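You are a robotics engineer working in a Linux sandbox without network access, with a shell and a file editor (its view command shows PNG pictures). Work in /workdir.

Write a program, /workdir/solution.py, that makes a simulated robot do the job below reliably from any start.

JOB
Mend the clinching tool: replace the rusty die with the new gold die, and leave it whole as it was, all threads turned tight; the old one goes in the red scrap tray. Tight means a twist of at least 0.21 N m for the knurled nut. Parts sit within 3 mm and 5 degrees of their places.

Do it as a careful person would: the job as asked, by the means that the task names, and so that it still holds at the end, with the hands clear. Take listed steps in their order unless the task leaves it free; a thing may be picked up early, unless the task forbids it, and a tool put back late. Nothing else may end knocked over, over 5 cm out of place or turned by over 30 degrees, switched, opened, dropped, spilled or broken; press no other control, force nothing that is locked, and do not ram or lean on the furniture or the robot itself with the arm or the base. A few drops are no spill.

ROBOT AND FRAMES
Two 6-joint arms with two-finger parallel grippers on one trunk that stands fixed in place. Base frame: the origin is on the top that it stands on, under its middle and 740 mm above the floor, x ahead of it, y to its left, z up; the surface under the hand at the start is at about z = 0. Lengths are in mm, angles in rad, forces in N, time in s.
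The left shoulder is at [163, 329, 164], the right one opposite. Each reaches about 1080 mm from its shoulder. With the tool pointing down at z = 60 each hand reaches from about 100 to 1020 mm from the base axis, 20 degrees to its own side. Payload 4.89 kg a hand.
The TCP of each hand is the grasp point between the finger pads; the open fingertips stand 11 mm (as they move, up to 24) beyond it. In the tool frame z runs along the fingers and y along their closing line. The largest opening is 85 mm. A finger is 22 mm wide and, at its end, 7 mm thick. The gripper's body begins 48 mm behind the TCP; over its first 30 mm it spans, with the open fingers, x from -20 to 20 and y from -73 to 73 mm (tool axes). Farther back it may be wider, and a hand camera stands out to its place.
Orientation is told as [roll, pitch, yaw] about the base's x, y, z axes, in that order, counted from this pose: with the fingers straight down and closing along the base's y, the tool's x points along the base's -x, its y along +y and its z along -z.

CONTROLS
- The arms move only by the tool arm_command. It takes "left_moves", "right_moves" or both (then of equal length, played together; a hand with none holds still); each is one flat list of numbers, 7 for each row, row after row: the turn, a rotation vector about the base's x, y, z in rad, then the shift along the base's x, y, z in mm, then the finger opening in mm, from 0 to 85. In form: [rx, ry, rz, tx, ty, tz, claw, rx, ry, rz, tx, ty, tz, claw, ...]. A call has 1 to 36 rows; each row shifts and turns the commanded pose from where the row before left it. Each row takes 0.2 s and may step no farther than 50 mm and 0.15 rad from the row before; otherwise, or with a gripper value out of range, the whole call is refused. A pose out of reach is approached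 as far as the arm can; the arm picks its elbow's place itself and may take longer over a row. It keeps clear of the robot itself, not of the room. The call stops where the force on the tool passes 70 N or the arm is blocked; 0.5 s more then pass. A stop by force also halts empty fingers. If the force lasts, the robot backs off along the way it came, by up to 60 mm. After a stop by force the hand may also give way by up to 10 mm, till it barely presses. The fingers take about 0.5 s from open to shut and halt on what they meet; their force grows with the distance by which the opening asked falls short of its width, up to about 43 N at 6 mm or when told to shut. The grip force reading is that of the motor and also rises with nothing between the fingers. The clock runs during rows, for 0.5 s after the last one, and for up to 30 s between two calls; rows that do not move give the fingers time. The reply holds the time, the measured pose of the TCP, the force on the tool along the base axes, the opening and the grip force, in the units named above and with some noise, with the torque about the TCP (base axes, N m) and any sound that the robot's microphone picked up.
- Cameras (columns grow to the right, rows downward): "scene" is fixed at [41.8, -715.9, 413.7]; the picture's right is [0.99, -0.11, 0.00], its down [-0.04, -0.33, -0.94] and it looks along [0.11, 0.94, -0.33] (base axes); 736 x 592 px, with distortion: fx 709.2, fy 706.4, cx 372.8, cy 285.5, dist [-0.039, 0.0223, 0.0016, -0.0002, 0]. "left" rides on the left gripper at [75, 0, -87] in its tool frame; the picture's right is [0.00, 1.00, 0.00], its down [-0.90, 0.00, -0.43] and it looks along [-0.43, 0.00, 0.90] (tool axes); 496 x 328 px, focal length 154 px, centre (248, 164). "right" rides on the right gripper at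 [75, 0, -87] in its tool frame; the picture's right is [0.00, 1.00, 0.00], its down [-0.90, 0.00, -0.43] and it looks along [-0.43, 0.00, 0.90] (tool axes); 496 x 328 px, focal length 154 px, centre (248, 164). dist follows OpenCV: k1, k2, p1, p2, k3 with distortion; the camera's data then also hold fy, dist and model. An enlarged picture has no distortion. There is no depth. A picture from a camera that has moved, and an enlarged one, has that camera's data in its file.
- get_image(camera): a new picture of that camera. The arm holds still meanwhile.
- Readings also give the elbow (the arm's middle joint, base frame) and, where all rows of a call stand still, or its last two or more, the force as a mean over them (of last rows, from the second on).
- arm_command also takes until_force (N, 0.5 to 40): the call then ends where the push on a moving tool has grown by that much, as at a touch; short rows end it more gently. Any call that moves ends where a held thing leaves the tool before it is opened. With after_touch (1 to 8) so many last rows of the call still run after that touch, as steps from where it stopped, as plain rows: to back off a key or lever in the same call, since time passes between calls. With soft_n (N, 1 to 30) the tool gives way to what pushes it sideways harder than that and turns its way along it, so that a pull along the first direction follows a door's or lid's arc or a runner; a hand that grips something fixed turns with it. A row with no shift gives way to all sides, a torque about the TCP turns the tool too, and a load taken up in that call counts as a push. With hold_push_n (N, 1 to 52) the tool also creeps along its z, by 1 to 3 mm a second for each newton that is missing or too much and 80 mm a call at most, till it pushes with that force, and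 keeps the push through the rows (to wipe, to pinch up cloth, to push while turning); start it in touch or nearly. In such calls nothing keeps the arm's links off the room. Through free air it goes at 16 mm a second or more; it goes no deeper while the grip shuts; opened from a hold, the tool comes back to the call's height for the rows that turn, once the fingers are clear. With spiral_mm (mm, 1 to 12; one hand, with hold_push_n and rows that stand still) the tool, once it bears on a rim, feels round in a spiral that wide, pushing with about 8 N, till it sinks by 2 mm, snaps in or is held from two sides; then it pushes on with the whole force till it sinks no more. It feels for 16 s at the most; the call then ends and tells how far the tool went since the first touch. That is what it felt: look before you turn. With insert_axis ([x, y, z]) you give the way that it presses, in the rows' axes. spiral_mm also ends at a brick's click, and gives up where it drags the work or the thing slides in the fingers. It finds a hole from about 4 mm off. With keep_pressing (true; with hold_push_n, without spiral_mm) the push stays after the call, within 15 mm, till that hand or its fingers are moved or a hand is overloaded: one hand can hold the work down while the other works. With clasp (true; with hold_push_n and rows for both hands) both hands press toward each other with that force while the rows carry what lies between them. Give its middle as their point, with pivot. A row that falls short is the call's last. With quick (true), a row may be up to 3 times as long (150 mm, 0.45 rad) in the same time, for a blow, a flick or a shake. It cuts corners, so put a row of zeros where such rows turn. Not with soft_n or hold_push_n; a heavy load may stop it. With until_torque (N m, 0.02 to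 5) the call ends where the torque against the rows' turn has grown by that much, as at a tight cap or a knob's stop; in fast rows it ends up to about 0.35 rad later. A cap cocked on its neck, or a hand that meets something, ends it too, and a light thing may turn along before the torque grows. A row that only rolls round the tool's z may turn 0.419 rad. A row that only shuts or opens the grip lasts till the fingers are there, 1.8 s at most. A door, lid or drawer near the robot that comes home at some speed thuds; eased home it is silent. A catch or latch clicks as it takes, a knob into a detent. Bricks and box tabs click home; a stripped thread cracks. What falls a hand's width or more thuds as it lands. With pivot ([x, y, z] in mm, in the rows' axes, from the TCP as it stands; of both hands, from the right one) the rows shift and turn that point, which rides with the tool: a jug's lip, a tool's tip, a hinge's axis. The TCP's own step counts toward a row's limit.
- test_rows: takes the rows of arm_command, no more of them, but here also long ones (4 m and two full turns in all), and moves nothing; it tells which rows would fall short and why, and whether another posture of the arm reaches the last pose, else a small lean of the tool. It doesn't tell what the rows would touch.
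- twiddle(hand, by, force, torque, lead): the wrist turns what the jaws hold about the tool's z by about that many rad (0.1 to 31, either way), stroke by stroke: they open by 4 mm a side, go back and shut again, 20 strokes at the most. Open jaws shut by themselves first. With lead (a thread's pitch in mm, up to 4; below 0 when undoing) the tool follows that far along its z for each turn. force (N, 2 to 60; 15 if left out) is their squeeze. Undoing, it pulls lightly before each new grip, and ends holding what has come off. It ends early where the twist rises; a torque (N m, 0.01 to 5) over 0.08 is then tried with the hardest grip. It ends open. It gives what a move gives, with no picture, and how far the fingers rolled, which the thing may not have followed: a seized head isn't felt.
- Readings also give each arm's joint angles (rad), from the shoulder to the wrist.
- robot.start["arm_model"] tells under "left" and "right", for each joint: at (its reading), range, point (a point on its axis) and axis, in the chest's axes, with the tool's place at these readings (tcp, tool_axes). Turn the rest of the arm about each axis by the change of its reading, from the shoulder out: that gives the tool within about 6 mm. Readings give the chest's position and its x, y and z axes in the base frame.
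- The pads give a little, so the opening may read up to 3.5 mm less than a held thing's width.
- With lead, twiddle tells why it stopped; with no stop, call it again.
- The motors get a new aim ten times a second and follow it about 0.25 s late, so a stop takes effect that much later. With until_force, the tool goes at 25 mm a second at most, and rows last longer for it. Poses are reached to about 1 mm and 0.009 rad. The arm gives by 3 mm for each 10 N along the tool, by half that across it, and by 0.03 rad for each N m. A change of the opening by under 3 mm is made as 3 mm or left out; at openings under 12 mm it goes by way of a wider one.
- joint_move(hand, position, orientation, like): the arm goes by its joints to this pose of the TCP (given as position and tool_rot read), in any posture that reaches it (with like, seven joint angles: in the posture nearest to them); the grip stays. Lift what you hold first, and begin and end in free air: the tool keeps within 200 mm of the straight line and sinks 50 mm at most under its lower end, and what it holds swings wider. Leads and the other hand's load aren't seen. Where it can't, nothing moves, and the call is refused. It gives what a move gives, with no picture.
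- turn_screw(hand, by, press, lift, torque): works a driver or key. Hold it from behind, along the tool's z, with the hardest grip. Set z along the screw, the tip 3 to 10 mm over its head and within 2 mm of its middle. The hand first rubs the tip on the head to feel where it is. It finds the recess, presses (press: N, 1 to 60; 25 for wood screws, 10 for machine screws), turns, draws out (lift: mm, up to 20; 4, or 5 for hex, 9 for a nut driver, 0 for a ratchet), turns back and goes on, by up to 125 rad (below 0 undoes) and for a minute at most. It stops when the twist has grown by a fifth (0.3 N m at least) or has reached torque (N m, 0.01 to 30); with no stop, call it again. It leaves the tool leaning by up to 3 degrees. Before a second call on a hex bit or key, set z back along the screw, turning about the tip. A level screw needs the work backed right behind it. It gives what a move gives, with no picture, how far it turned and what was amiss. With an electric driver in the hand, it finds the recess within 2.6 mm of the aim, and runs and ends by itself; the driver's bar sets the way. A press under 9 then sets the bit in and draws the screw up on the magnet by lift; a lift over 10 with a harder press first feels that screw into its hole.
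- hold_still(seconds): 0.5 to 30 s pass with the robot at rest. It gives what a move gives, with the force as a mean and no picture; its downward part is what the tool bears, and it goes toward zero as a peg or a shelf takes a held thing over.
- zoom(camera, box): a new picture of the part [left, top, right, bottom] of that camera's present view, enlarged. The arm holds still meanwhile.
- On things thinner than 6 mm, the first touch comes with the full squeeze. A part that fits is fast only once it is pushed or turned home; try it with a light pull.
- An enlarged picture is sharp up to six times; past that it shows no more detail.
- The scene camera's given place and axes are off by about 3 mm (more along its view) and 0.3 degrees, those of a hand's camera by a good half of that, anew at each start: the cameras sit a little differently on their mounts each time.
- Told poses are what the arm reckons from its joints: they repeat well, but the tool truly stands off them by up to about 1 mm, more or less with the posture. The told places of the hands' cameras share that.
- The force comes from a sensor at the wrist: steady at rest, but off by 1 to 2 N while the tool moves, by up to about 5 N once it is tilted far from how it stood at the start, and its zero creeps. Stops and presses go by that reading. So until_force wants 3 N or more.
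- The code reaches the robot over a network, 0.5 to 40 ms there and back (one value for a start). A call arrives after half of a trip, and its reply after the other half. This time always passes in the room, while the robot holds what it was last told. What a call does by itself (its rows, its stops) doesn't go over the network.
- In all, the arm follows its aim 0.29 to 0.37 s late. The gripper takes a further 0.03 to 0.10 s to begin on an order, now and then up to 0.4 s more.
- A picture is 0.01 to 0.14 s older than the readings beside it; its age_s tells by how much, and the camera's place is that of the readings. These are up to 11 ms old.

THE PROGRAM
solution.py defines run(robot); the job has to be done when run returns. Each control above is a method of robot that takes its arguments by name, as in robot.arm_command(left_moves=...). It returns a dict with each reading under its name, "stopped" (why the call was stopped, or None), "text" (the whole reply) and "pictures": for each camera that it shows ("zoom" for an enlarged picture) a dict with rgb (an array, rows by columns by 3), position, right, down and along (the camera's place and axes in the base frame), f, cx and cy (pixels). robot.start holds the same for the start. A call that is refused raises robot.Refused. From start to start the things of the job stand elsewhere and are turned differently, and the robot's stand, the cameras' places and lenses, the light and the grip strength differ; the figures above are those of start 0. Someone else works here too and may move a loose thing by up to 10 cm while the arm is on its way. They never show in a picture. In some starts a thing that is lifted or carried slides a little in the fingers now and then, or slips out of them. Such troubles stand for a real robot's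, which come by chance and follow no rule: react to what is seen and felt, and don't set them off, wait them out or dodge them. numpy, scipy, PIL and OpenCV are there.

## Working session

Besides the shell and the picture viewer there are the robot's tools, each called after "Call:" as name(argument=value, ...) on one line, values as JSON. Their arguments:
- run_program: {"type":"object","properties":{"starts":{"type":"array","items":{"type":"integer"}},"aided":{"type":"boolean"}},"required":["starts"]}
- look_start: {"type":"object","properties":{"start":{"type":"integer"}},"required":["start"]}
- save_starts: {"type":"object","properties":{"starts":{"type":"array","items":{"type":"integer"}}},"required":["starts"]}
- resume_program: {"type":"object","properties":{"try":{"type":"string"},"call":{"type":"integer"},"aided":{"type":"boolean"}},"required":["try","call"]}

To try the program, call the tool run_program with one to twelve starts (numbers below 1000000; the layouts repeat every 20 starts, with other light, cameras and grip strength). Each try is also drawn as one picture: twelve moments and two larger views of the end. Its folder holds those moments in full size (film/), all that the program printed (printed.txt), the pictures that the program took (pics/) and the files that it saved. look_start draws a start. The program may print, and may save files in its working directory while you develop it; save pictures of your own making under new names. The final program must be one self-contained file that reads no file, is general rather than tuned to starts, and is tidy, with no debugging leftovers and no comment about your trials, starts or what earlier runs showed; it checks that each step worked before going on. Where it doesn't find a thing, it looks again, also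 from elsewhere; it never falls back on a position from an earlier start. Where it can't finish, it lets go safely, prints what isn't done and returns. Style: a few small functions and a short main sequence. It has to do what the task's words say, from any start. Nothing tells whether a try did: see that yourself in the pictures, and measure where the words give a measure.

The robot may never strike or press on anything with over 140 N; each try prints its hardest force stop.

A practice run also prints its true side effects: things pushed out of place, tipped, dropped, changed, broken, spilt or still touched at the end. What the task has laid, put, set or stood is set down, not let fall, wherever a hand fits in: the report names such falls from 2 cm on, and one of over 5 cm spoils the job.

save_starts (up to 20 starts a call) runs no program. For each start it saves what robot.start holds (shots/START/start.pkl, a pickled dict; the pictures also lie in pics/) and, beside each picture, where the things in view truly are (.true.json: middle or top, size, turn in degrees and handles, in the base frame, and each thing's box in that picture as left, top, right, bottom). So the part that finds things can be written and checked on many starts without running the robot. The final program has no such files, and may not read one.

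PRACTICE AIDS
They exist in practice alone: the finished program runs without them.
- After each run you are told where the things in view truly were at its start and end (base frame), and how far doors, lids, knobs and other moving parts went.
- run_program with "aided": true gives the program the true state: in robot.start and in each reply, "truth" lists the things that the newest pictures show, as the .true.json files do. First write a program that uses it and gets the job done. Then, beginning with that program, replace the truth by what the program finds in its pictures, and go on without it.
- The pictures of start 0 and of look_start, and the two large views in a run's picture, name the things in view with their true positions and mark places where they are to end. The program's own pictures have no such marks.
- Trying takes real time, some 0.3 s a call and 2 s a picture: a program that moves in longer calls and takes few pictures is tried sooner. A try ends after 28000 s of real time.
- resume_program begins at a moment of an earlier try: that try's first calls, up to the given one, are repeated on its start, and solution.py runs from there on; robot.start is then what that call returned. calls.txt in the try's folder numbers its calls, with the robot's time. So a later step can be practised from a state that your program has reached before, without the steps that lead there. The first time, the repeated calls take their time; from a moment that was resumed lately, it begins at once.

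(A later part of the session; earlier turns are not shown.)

View /workdir/pics/m220.png

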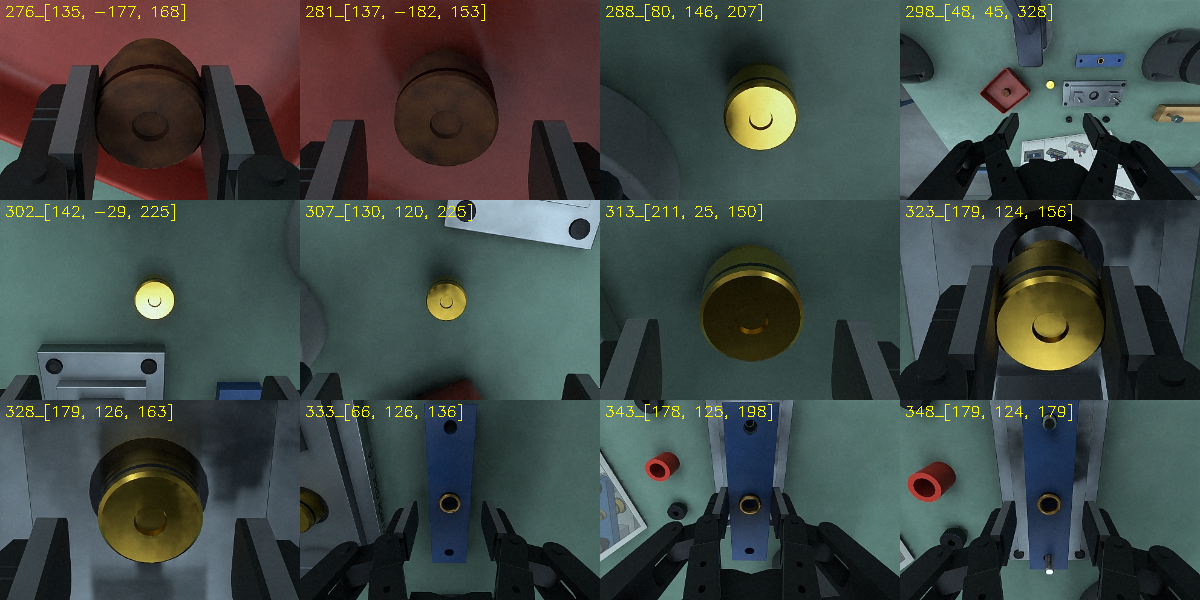

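View /workdir/pics/m228.png

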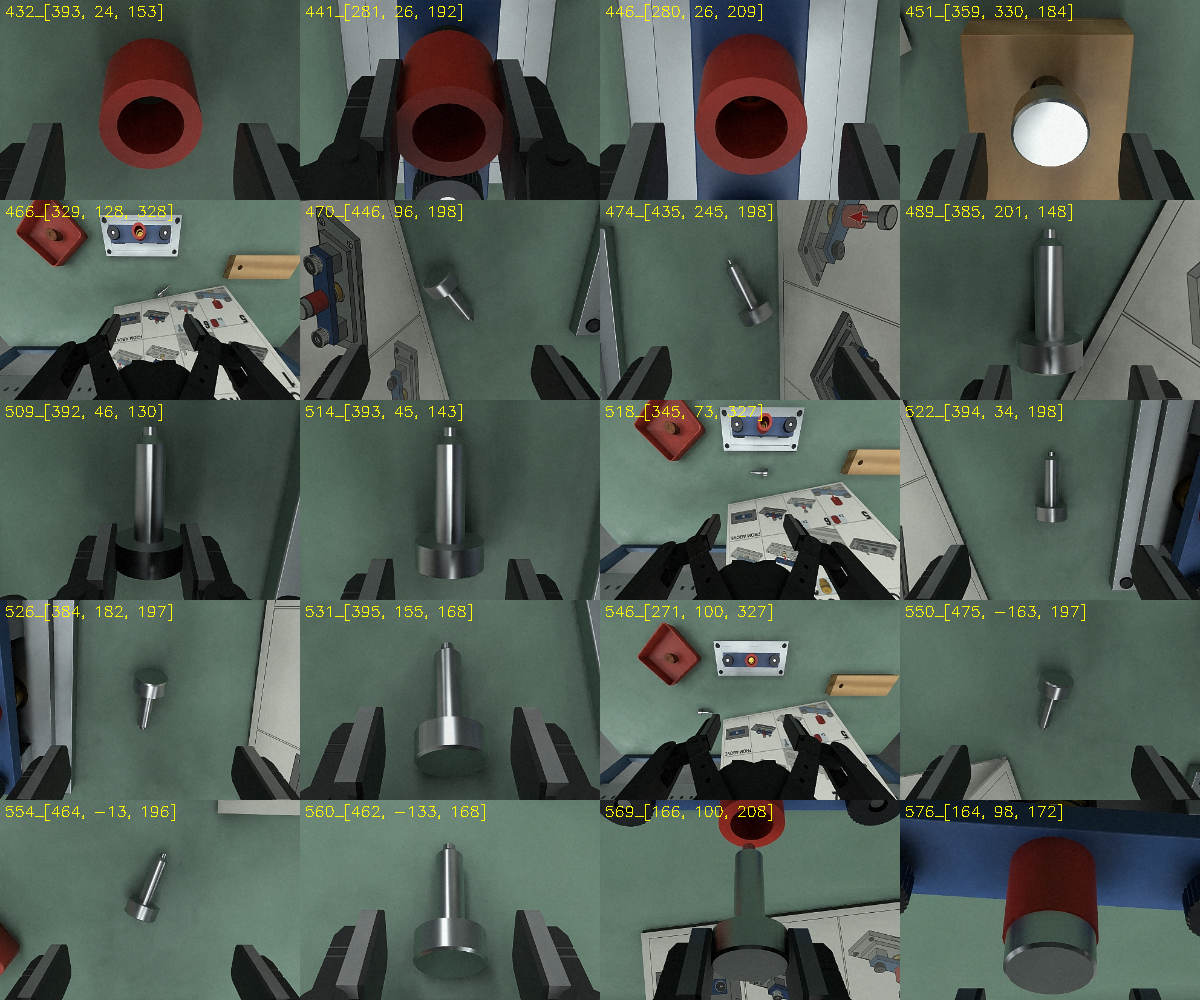

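Call:
run_program(starts=[230,231,232,233,234,235,236,237,238,239])

```text
start 230: the program ran to its end; ended at 679 s after 469 calls; force stops 0; side effects: none; picture: runs/039_start230/film.png
truly, at the start (base frame, mm): gold die middle [15.0, 276.0, 13.0], turned -108.0 degrees; guide bridge middle [180.0, 100.0, 53.0], turned -90.0 degrees; red spring sleeve middle [180.0, 100.0, 71.0], turned -90.0 degrees; punch middle [180.0, 100.0, 70.0], turned -90.0 degrees; knurled nut middle [180.0, 160.0, 65.0], turned -90.0 degrees; knurled nut middle [180.0, 40.0, 65.0], turned -90.0 degrees; rusty die middle [180.0, 100.0, 27.0], turned -90.0 degrees; parts block middle [260.0, 480.0, 13.0], turned -90.0 degrees; leaflet middle [375.0, 109.0, 133.0], turned -88.0 degrees
truly, at the end (base frame, mm): gold die middle [180.0, 100.0, 27.0], turned -108.0 degrees; guide bridge middle [181.0, 99.0, 53.0], turned -90.0 degrees; red spring sleeve middle [180.0, 99.0, 71.0], turned -91.0 degrees; punch middle [180.0, 99.0, 70.0], turned -90.0 degrees; knurled nut middle [180.0, 160.0, 64.0], turned -28.0 degrees; knurled nut middle [180.0, 40.0, 64.0], turned -27.0 degrees; leaflet middle [375.0, 109.0, 133.0], turned -88.0 degrees
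The first nut is tight at 0.37 N m.
The second nut is tight at 0.39 N m.
The tool is mended.

start 231: the program ran to its end; ended at 655 s after 451 calls; force stops 0; side effects: none; picture: runs/039_start231/film.png
truly, at the start (base frame, mm): gold die middle [144.0, 238.0, 13.0], turned -143.0 degrees; guide bridge middle [230.0, 100.0, 53.0], turned -90.0 degrees; red spring sleeve middle [230.0, 100.0, 71.0], turned -90.0 degrees; punch middle [230.0, 100.0, 70.0], turned -90.0 degrees; knurled nut middle [230.0, 160.0, 65.0], turned -90.0 degrees; knurled nut middle [230.0, 40.0, 65.0], turned -90.0 degrees; red scrap tray top [297.0, -301.0, 4.0], turned -77.0 degrees; parts block middle [310.0, 480.0, 13.0], turned -90.0 degrees; leaflet middle [433.0, 108.0, 133.0], turned -81.0 degrees
truly, at the end (base frame, mm): guide bridge middle [230.0, 100.0, 53.0], turned -90.0 degrees; red spring sleeve middle [230.0, 100.0, 71.0], turned -91.0 degrees; punch middle [230.0, 100.0, 70.0], turned -90.0 degrees; knurled nut middle [230.0, 160.0, 64.0], turned -32.0 degrees; knurled nut middle [230.0, 40.0, 64.0], turned -29.0 degrees; rusty die middle [298.0, -301.0, 17.0], turned -136.0 degrees; red scrap tray top [297.0, -301.0, 4.0], turned -77.0 degrees; leaflet middle [433.0, 108.0, 133.0], turned -81.0 degrees
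Trying again: the gold die is not where it should be.
The first nut is tight at 0.38 N m.
The second nut is tight at 0.40 N m.
The tool is mended.

start 232: the program ran to its end; ended at 675 s after 497 calls; force stops 0; side effects: none; picture: runs/039_start232/film.png
truly, at the start (base frame, mm): gold die middle [262.0, 165.0, 13.0], turned -153.0 degrees; guide bridge middle [180.0, 150.0, 53.0], turned -90.0 degrees; red spring sleeve middle [180.0, 150.0, 71.0], turned -90.0 degrees; punch middle [180.0, 150.0, 70.0], turned -90.0 degrees; knurled nut middle [180.0, 210.0, 65.0], turned -90.0 degrees; knurled nut middle [180.0, 90.0, 65.0], turned -90.0 degrees; red scrap tray top [191.0, -267.0, 4.0], turned -81.0 degrees; leaflet middle [487.0, 115.0, 133.0], turned -86.0 degrees; parts block middle [260.0, 530.0, 13.0], turned -90.0 degrees
truly, at the end (base frame, mm): gold die middle [180.0, 150.0, 27.0], turned -168.0 degrees; guide bridge middle [180.0, 149.0, 53.0], turned -90.0 degrees; red spring sleeve middle [180.0, 148.0, 71.0], turned -89.0 degrees; punch middle [180.0, 149.0, 70.0], turned -88.0 degrees; knurled nut middle [180.0, 210.0, 64.0], turned -42.0 degrees; knurled nut middle [180.0, 90.0, 64.0], turned -28.0 degrees; rusty die middle [190.0, -268.0, 17.0], turned -36.0 degrees; red scrap tray top [191.0, -267.0, 4.0], turned -81.0 degrees; leaflet middle [487.0, 115.0, 133.0], turned -86.0 degrees
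Trying again: the bridge is not where it should be.
The first nut is tight at 0.42 N m.
The second nut is tight at 0.39 N m.
The tool is mended.

start 233: the program ran to its end; ended at 673 s after 478 calls; force stops 0; side effects: none; picture: runs/039_start233/film.png
truly, at the start (base frame, mm): gold die middle [201.0, 142.0, 13.0], turned 90.0 degrees; guide bridge middle [180.0, 0.0, 53.0], turned -90.0 degrees; red spring sleeve middle [180.0, 0.0, 71.0], turned -90.0 degrees; punch middle [180.0, 0.0, 70.0], turned -90.0 degrees; knurled nut middle [180.0, 60.0, 65.0], turned -90.0 degrees; knurled nut middle [180.0, -60.0, 65.0], turned -90.0 degrees; red scrap tray top [283.0, -321.0, 4.0], turned -64.0 degrees; leaflet middle [457.0, 64.0, 133.0], turned -77.0 degrees; red scrap tray middle [283.0, -321.0, 18.0], turned -64.0 degrees; parts block middle [260.0, 380.0, 13.0], turned -90.0 degrees
truly, at the end (base frame, mm): guide bridge middle [180.0, 0.0, 53.0], turned -90.0 degrees; red spring sleeve middle [180.0, 0.0, 71.0], turned -93.0 degrees; punch middle [180.0, 1.0, 70.0], turned -87.0 degrees; knurled nut middle [180.0, 60.0, 64.0], turned -31.0 degrees; knurled nut middle [180.0, -60.0, 64.0], turned -31.0 degrees; rusty die middle [281.0, -320.0, 17.0], turned -94.0 degrees; red scrap tray top [283.0, -321.0, 4.0], turned -64.0 degrees; leaflet middle [457.0, 64.0, 133.0], turned -77.0 degrees; red scrap tray middle [283.0, -321.0, 18.0], turned -64.0 degrees
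The first nut is tight at 0.40 N m.
The second nut is tight at 0.40 N m.
Trying again: the sleeve is not where it should be.
The tool is mended.

start 234: the program ran to its end; ended at 760 s after 633 calls; force stops 0; side effects: none; picture: runs/039_start234/film.png
truly, at the start (base frame, mm): gold die middle [289.0, 242.0, 13.0], turned -129.0 degrees; guide bridge middle [280.0, 0.0, 53.0], turned -90.0 degrees; red spring sleeve middle [280.0, 0.0, 71.0], turned -90.0 degrees; punch middle [280.0, 0.0, 70.0], turned -90.0 degrees; knurled nut middle [280.0, 60.0, 65.0], turned -90.0 degrees; knurled nut middle [280.0, -60.0, 65.0], turned -90.0 degrees; rusty die middle [280.0, 0.0, 27.0], turned -90.0 degrees; leaflet middle [538.0, -137.0, 133.0], turned -91.0 degrees; parts block middle [360.0, 380.0, 13.0], turned -90.0 degrees
truly, at the end (base frame, mm): gold die middle [280.0, 0.0, 27.0], turned -129.0 degrees; guide bridge middle [281.0, 0.0, 53.0], turned -90.0 degrees; red spring sleeve middle [281.0, 0.0, 71.0], turned -90.0 degrees; punch middle [281.0, 0.0, 70.0], turned 9.0 degrees; knurled nut middle [280.0, 60.0, 64.0], turned -32.0 degrees; knurled nut middle [280.0, -60.0, 64.0], turned -25.0 degrees; rusty die middle [232.0, -294.0, 17.0], turned -71.0 degrees; red scrap tray top [232.0, -296.0, 4.0], turned -51.0 degrees; leaflet middle [538.0, -137.0, 133.0], turned -91.0 degrees; red scrap tray middle [232.0, -296.0, 18.0], turned -51.0 degrees
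Trying again: the rusty die slipped.
The first nut is tight at 0.37 N m.
The second nut is tight at 0.39 N m.
Trying again: the punch slipped.
The tool is mended.

start 235: the program ran to its end; ended at 630 s after 474 calls; force stops 0; side effects: none; picture: runs/039_start235/film.png
truly, at the start (base frame, mm): gold die middle [109.0, 105.0, 13.0], turned 163.0 degrees; guide bridge middle [230.0, 100.0, 53.0], turned -90.0 degrees; red spring sleeve middle [230.0, 100.0, 71.0], turned -90.0 degrees; punch middle [230.0, 100.0, 70.0], turned -90.0 degrees; knurled nut middle [230.0, 160.0, 65.0], turned -90.0 degrees; knurled nut middle [230.0, 40.0, 65.0], turned -90.0 degrees; red scrap tray top [178.0, -250.0, 4.0], turned -74.0 degrees; leaflet middle [439.0, 134.0, 133.0], turned -84.0 degrees; parts block middle [310.0, 480.0, 13.0], turned -90.0 degrees
truly, at the end (base frame, mm): guide bridge middle [230.0, 100.0, 53.0], turned -90.0 degrees; red spring sleeve middle [230.0, 100.0, 71.0], turned -90.0 degrees; punch middle [230.0, 100.0, 70.0], turned -91.0 degrees; knurled nut middle [230.0, 160.0, 64.0], turned -27.0 degrees; knurled nut middle [230.0, 40.0, 64.0], turned -30.0 degrees; rusty die middle [177.0, -251.0, 17.0], turned -29.0 degrees; red scrap tray top [178.0, -250.0, 4.0], turned -74.0 degrees; leaflet middle [439.0, 134.0, 133.0], turned -84.0 degrees; red scrap tray middle [178.0, -250.0, 18.0], turned -74.0 degrees
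The first nut is tight at 0.42 N m.
The second nut is tight at 0.38 N m.
The tool is mended.

start 236: the program ran to its end; ended at 761 s after 648 calls; force stops 0; side effects: none; picture: runs/039_start236/film.png
truly, at the start (base frame, mm): gold die middle [222.0, 324.0, 13.0], turned 35.0 degrees; guide bridge middle [180.0, 150.0, 53.0], turned -90.0 degrees; red spring sleeve middle [180.0, 150.0, 71.0], turned -90.0 degrees; punch middle [180.0, 150.0, 70.0], turned -90.0 degrees; knurled nut middle [180.0, 210.0, 65.0], turned -90.0 degrees; knurled nut middle [180.0, 90.0, 65.0], turned -90.0 degrees; rusty die middle [180.0, 150.0, 27.0], turned -90.0 degrees; red scrap tray top [240.0, -129.0, 4.0], turned -95.0 degrees; leaflet middle [468.0, 184.0, 133.0], turned -102.0 degrees; parts block middle [260.0, 530.0, 13.0], turned -90.0 degrees; red scrap tray middle [240.0, -129.0, 18.0], turned -95.0 degrees
truly, at the end (base frame, mm): gold die middle [180.0, 150.0, 27.0], turned 37.0 degrees; guide bridge middle [179.0, 149.0, 53.0], turned -90.0 degrees; red spring sleeve middle [179.0, 148.0, 71.0], turned -127.0 degrees; punch middle [179.0, 149.0, 70.0], turned -84.0 degrees; knurled nut middle [180.0, 210.0, 64.0], turned -32.0 degrees; knurled nut middle [180.0, 90.0, 64.0], turned -29.0 degrees; rusty die middle [240.0, -130.0, 17.0], turned -34.0 degrees; red scrap tray top [241.0, -129.0, 4.0], turned -95.0 degrees; leaflet middle [468.0, 184.0, 133.0], turned -102.0 degrees; red scrap tray middle [241.0, -129.0, 18.0], turned -95.0 degrees
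The first nut is tight at 0.39 N m.
The second nut is tight at 0.36 N m.
Trying again: the sleeve is not where it should be.
Trying again: the punch slipped.
The tool is mended.

start 237: the program ran to its end; ended at 708 s after 486 calls; force stops 0; side effects: none; picture: runs/039_start237/film.png
truly, at the start (base frame, mm): gold die middle [182.0, 241.0, 13.0], turned -57.0 degrees; guide bridge middle [280.0, 100.0, 53.0], turned -90.0 degrees; red spring sleeve middle [280.0, 100.0, 71.0], turned -90.0 degrees; punch middle [280.0, 100.0, 70.0], turned -90.0 degrees; knurled nut middle [280.0, 160.0, 65.0], turned -90.0 degrees; knurled nut middle [280.0, 40.0, 65.0], turned -90.0 degrees; red scrap tray top [267.0, -270.0, 4.0], turned -114.0 degrees; leaflet middle [580.0, -11.0, 133.0], turned -95.0 degrees; parts block middle [360.0, 480.0, 13.0], turned -90.0 degrees
truly, at the end (base frame, mm): guide bridge middle [279.0, 100.0, 53.0], turned -90.0 degrees; red spring sleeve middle [279.0, 100.0, 71.0], turned -23.0 degrees; punch middle [279.0, 100.0, 70.0], turned -90.0 degrees; knurled nut middle [280.0, 160.0, 64.0], turned -29.0 degrees; knurled nut middle [280.0, 40.0, 64.0], turned -34.0 degrees; rusty die middle [265.0, -270.0, 17.0], turned -47.0 degrees; red scrap tray top [267.0, -270.0, 4.0], turned -114.0 degrees; leaflet middle [580.0, -11.0, 133.0], turned -95.0 degrees; red scrap tray middle [267.0, -270.0, 18.0], turned -114.0 degrees
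Trying again: the rusty die slipped.
The first nut is tight at 0.46 N m.
The second nut is tight at 0.39 N m.
Trying again: the sleeve slipped.
The tool is mended.

start 238: the program ran to its end; ended at 640 s after 430 calls; force stops 0; side effects: none; picture: runs/039_start238/film.png
truly, at the start (base frame, mm): guide bridge middle [280.0, 0.0, 53.0], turned -90.0 degrees; red spring sleeve middle [280.0, 0.0, 71.0], turned -90.0 degrees; punch middle [280.0, 0.0, 70.0], turned -90.0 degrees; knurled nut middle [280.0, 60.0, 65.0], turned -90.0 degrees; knurled nut middle [280.0, -60.0, 65.0], turned -90.0 degrees; red scrap tray top [332.0, -264.0, 4.0], turned -123.0 degrees; leaflet middle [568.0, -106.0, 133.0], turned -86.0 degrees; red scrap tray middle [332.0, -264.0, 18.0], turned -123.0 degrees; parts block middle [360.0, 380.0, 13.0], turned -90.0 degrees
truly, at the end (base frame, mm): guide bridge middle [280.0, -1.0, 53.0], turned -90.0 degrees; red spring sleeve middle [280.0, 0.0, 71.0], turned -90.0 degrees; punch middle [280.0, 0.0, 70.0], turned -90.0 degrees; knurled nut middle [280.0, 60.0, 64.0], turned -28.0 degrees; knurled nut middle [280.0, -60.0, 64.0], turned -24.0 degrees; rusty die middle [331.0, -263.0, 17.0], turned -64.0 degrees; red scrap tray top [332.0, -264.0, 4.0], turned -123.0 degrees; leaflet middle [568.0, -106.0, 133.0], turned -86.0 degrees; red scrap tray middle [332.0, -264.0, 18.0], turned -123.0 degrees
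The first nut is tight at 0.38 N m.
The second nut is tight at 0.38 N m.
The tool is mended.

start 239: the program ran to its end; ended at 722 s after 476 calls; force stops 0; side effects: none; picture: runs/039_start239/film.png
truly, at the start (base frame, mm): gold die middle [192.0, 170.0, 13.0], turned -16.0 degrees; guide bridge middle [180.0, 0.0, 53.0], turned -90.0 degrees; red spring sleeve middle [180.0, 0.0, 71.0], turned -90.0 degrees; punch middle [180.0, 0.0, 70.0], turned -90.0 degrees; knurled nut middle [180.0, 60.0, 65.0], turned -90.0 degrees; knurled nut middle [180.0, -60.0, 65.0], turned -90.0 degrees; red scrap tray top [378.0, -346.0, 4.0], turned -105.0 degrees; red scrap tray middle [378.0, -346.0, 18.0], turned -105.0 degrees; leaflet middle [399.0, 41.0, 133.0], turned -98.0 degrees
truly, at the end (base frame, mm): guide bridge middle [180.0, 0.0, 53.0], turned -90.0 degrees; red spring sleeve middle [180.0, -1.0, 71.0], turned -93.0 degrees; punch middle [180.0, 0.0, 70.0], turned -90.0 degrees; knurled nut middle [180.0, 60.0, 64.0], turned -27.0 degrees; knurled nut middle [180.0, -60.0, 64.0], turned -39.0 degrees; rusty die middle [377.0, -346.0, 17.0], turned -43.0 degrees; red scrap tray top [378.0, -346.0, 4.0], turned -105.0 degrees; leaflet middle [399.0, 41.0, 133.0], turned -98.0 degrees
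Trying again: the bridge slipped.
The first nut is tight at 0.43 N m.
The second nut is tight at 0.41 N m.
Trying again: the sleeve is not where it should be.
The tool is mended.
```

```bash
cd /workdir && python3 dev/t24.py 039
```

```text
(no output)
```

View /workdir/pics/m.png

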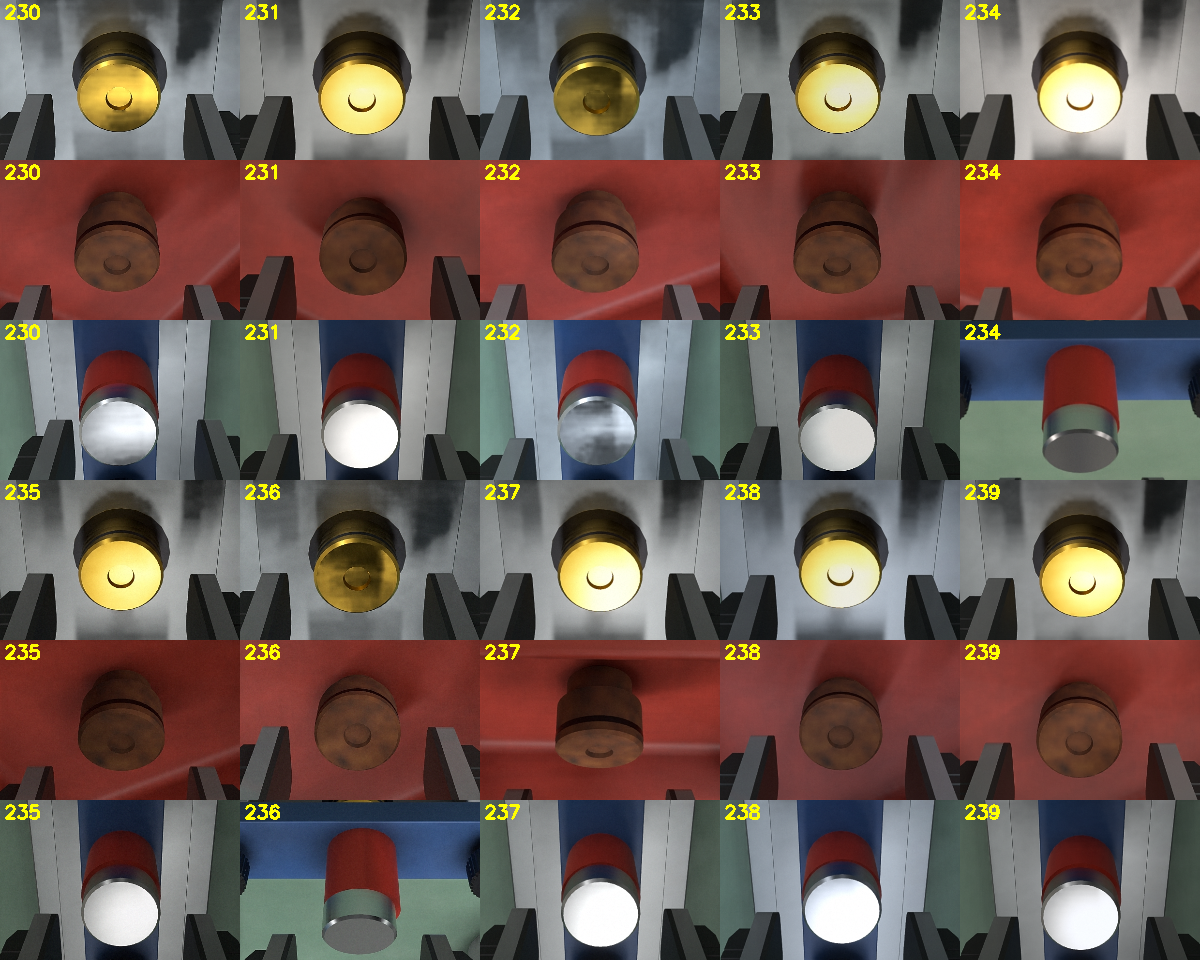

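```bash
cd /workdir && md5sum solution.py runs/038_start220/solution.py runs/039_start239/solution.py; grep -n "#" solution.py | grep -v -- "-----" | cut -c1-140; cat runs/03[89]_start*/printed.txt | grep -v "tight at" | sort | uniq -c; cat runs/03[89]_start*/printed.txt | grep -o "0\.[0-9]* N m" | sort | sed -n '1p;$p'; grep -l slipped runs/03[89]_start*/printed.txt | wc -l
```

```text
cab57494cbbd1cd543806bffc66f3fcb  solution.py
cab57494cbbd1cd543806bffc66f3fcb  runs/038_start220/solution.py
cab57494cbbd1cd543806bffc66f3fcb  runs/039_start239/solution.py
17:TIP = 23.5          # the fingertips stand so far beyond the TCP when they hold a part
18:PITCH = 1.25        # of the studs' thread
19:TIGHT = 0.36        # twist given to the nuts, N m
20:CLEAR = 12          # room kept between the travelling hand and all things
21:CEILING = 450.0     # and the height that it stays under
22:HUB = (260, 40, 0)  # here the hand can turn every way
23:MAST = 150          # nearer than this x the robot's own mast hinders the arm
484:    # moving
571:    # looking
617:            pose = pose @ frame(yaw=np.pi)      # its hole is at the end towards the tool
632:            if thing is self.leaflet:       # a part may lean on its hem
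813:    # handling
944:            if place.carrier is self.base:      # lay it aside, for a new grip
951:        else:                                   # it may roll, so it is looked for anew
962:                    for other in self.neighbours(part):     # they may have been knocked aside
978:    # threads
1090:    except Exception as trouble:        # whatever it is, the hand has to let go safely
     20 The tool is mended.
      1 Trying again: the bridge is not where it should be.
      3 Trying again: the bridge slipped.
      1 Trying again: the fingers did not get the gold die.
      1 Trying again: the gold die is not where it should be.
      4 Trying again: the punch slipped.
      2 Trying again: the rusty die slipped.
      3 Trying again: the sleeve is not where it should be.
      1 Trying again: the sleeve slipped.
0.36 N m
0.46 N m
7
```

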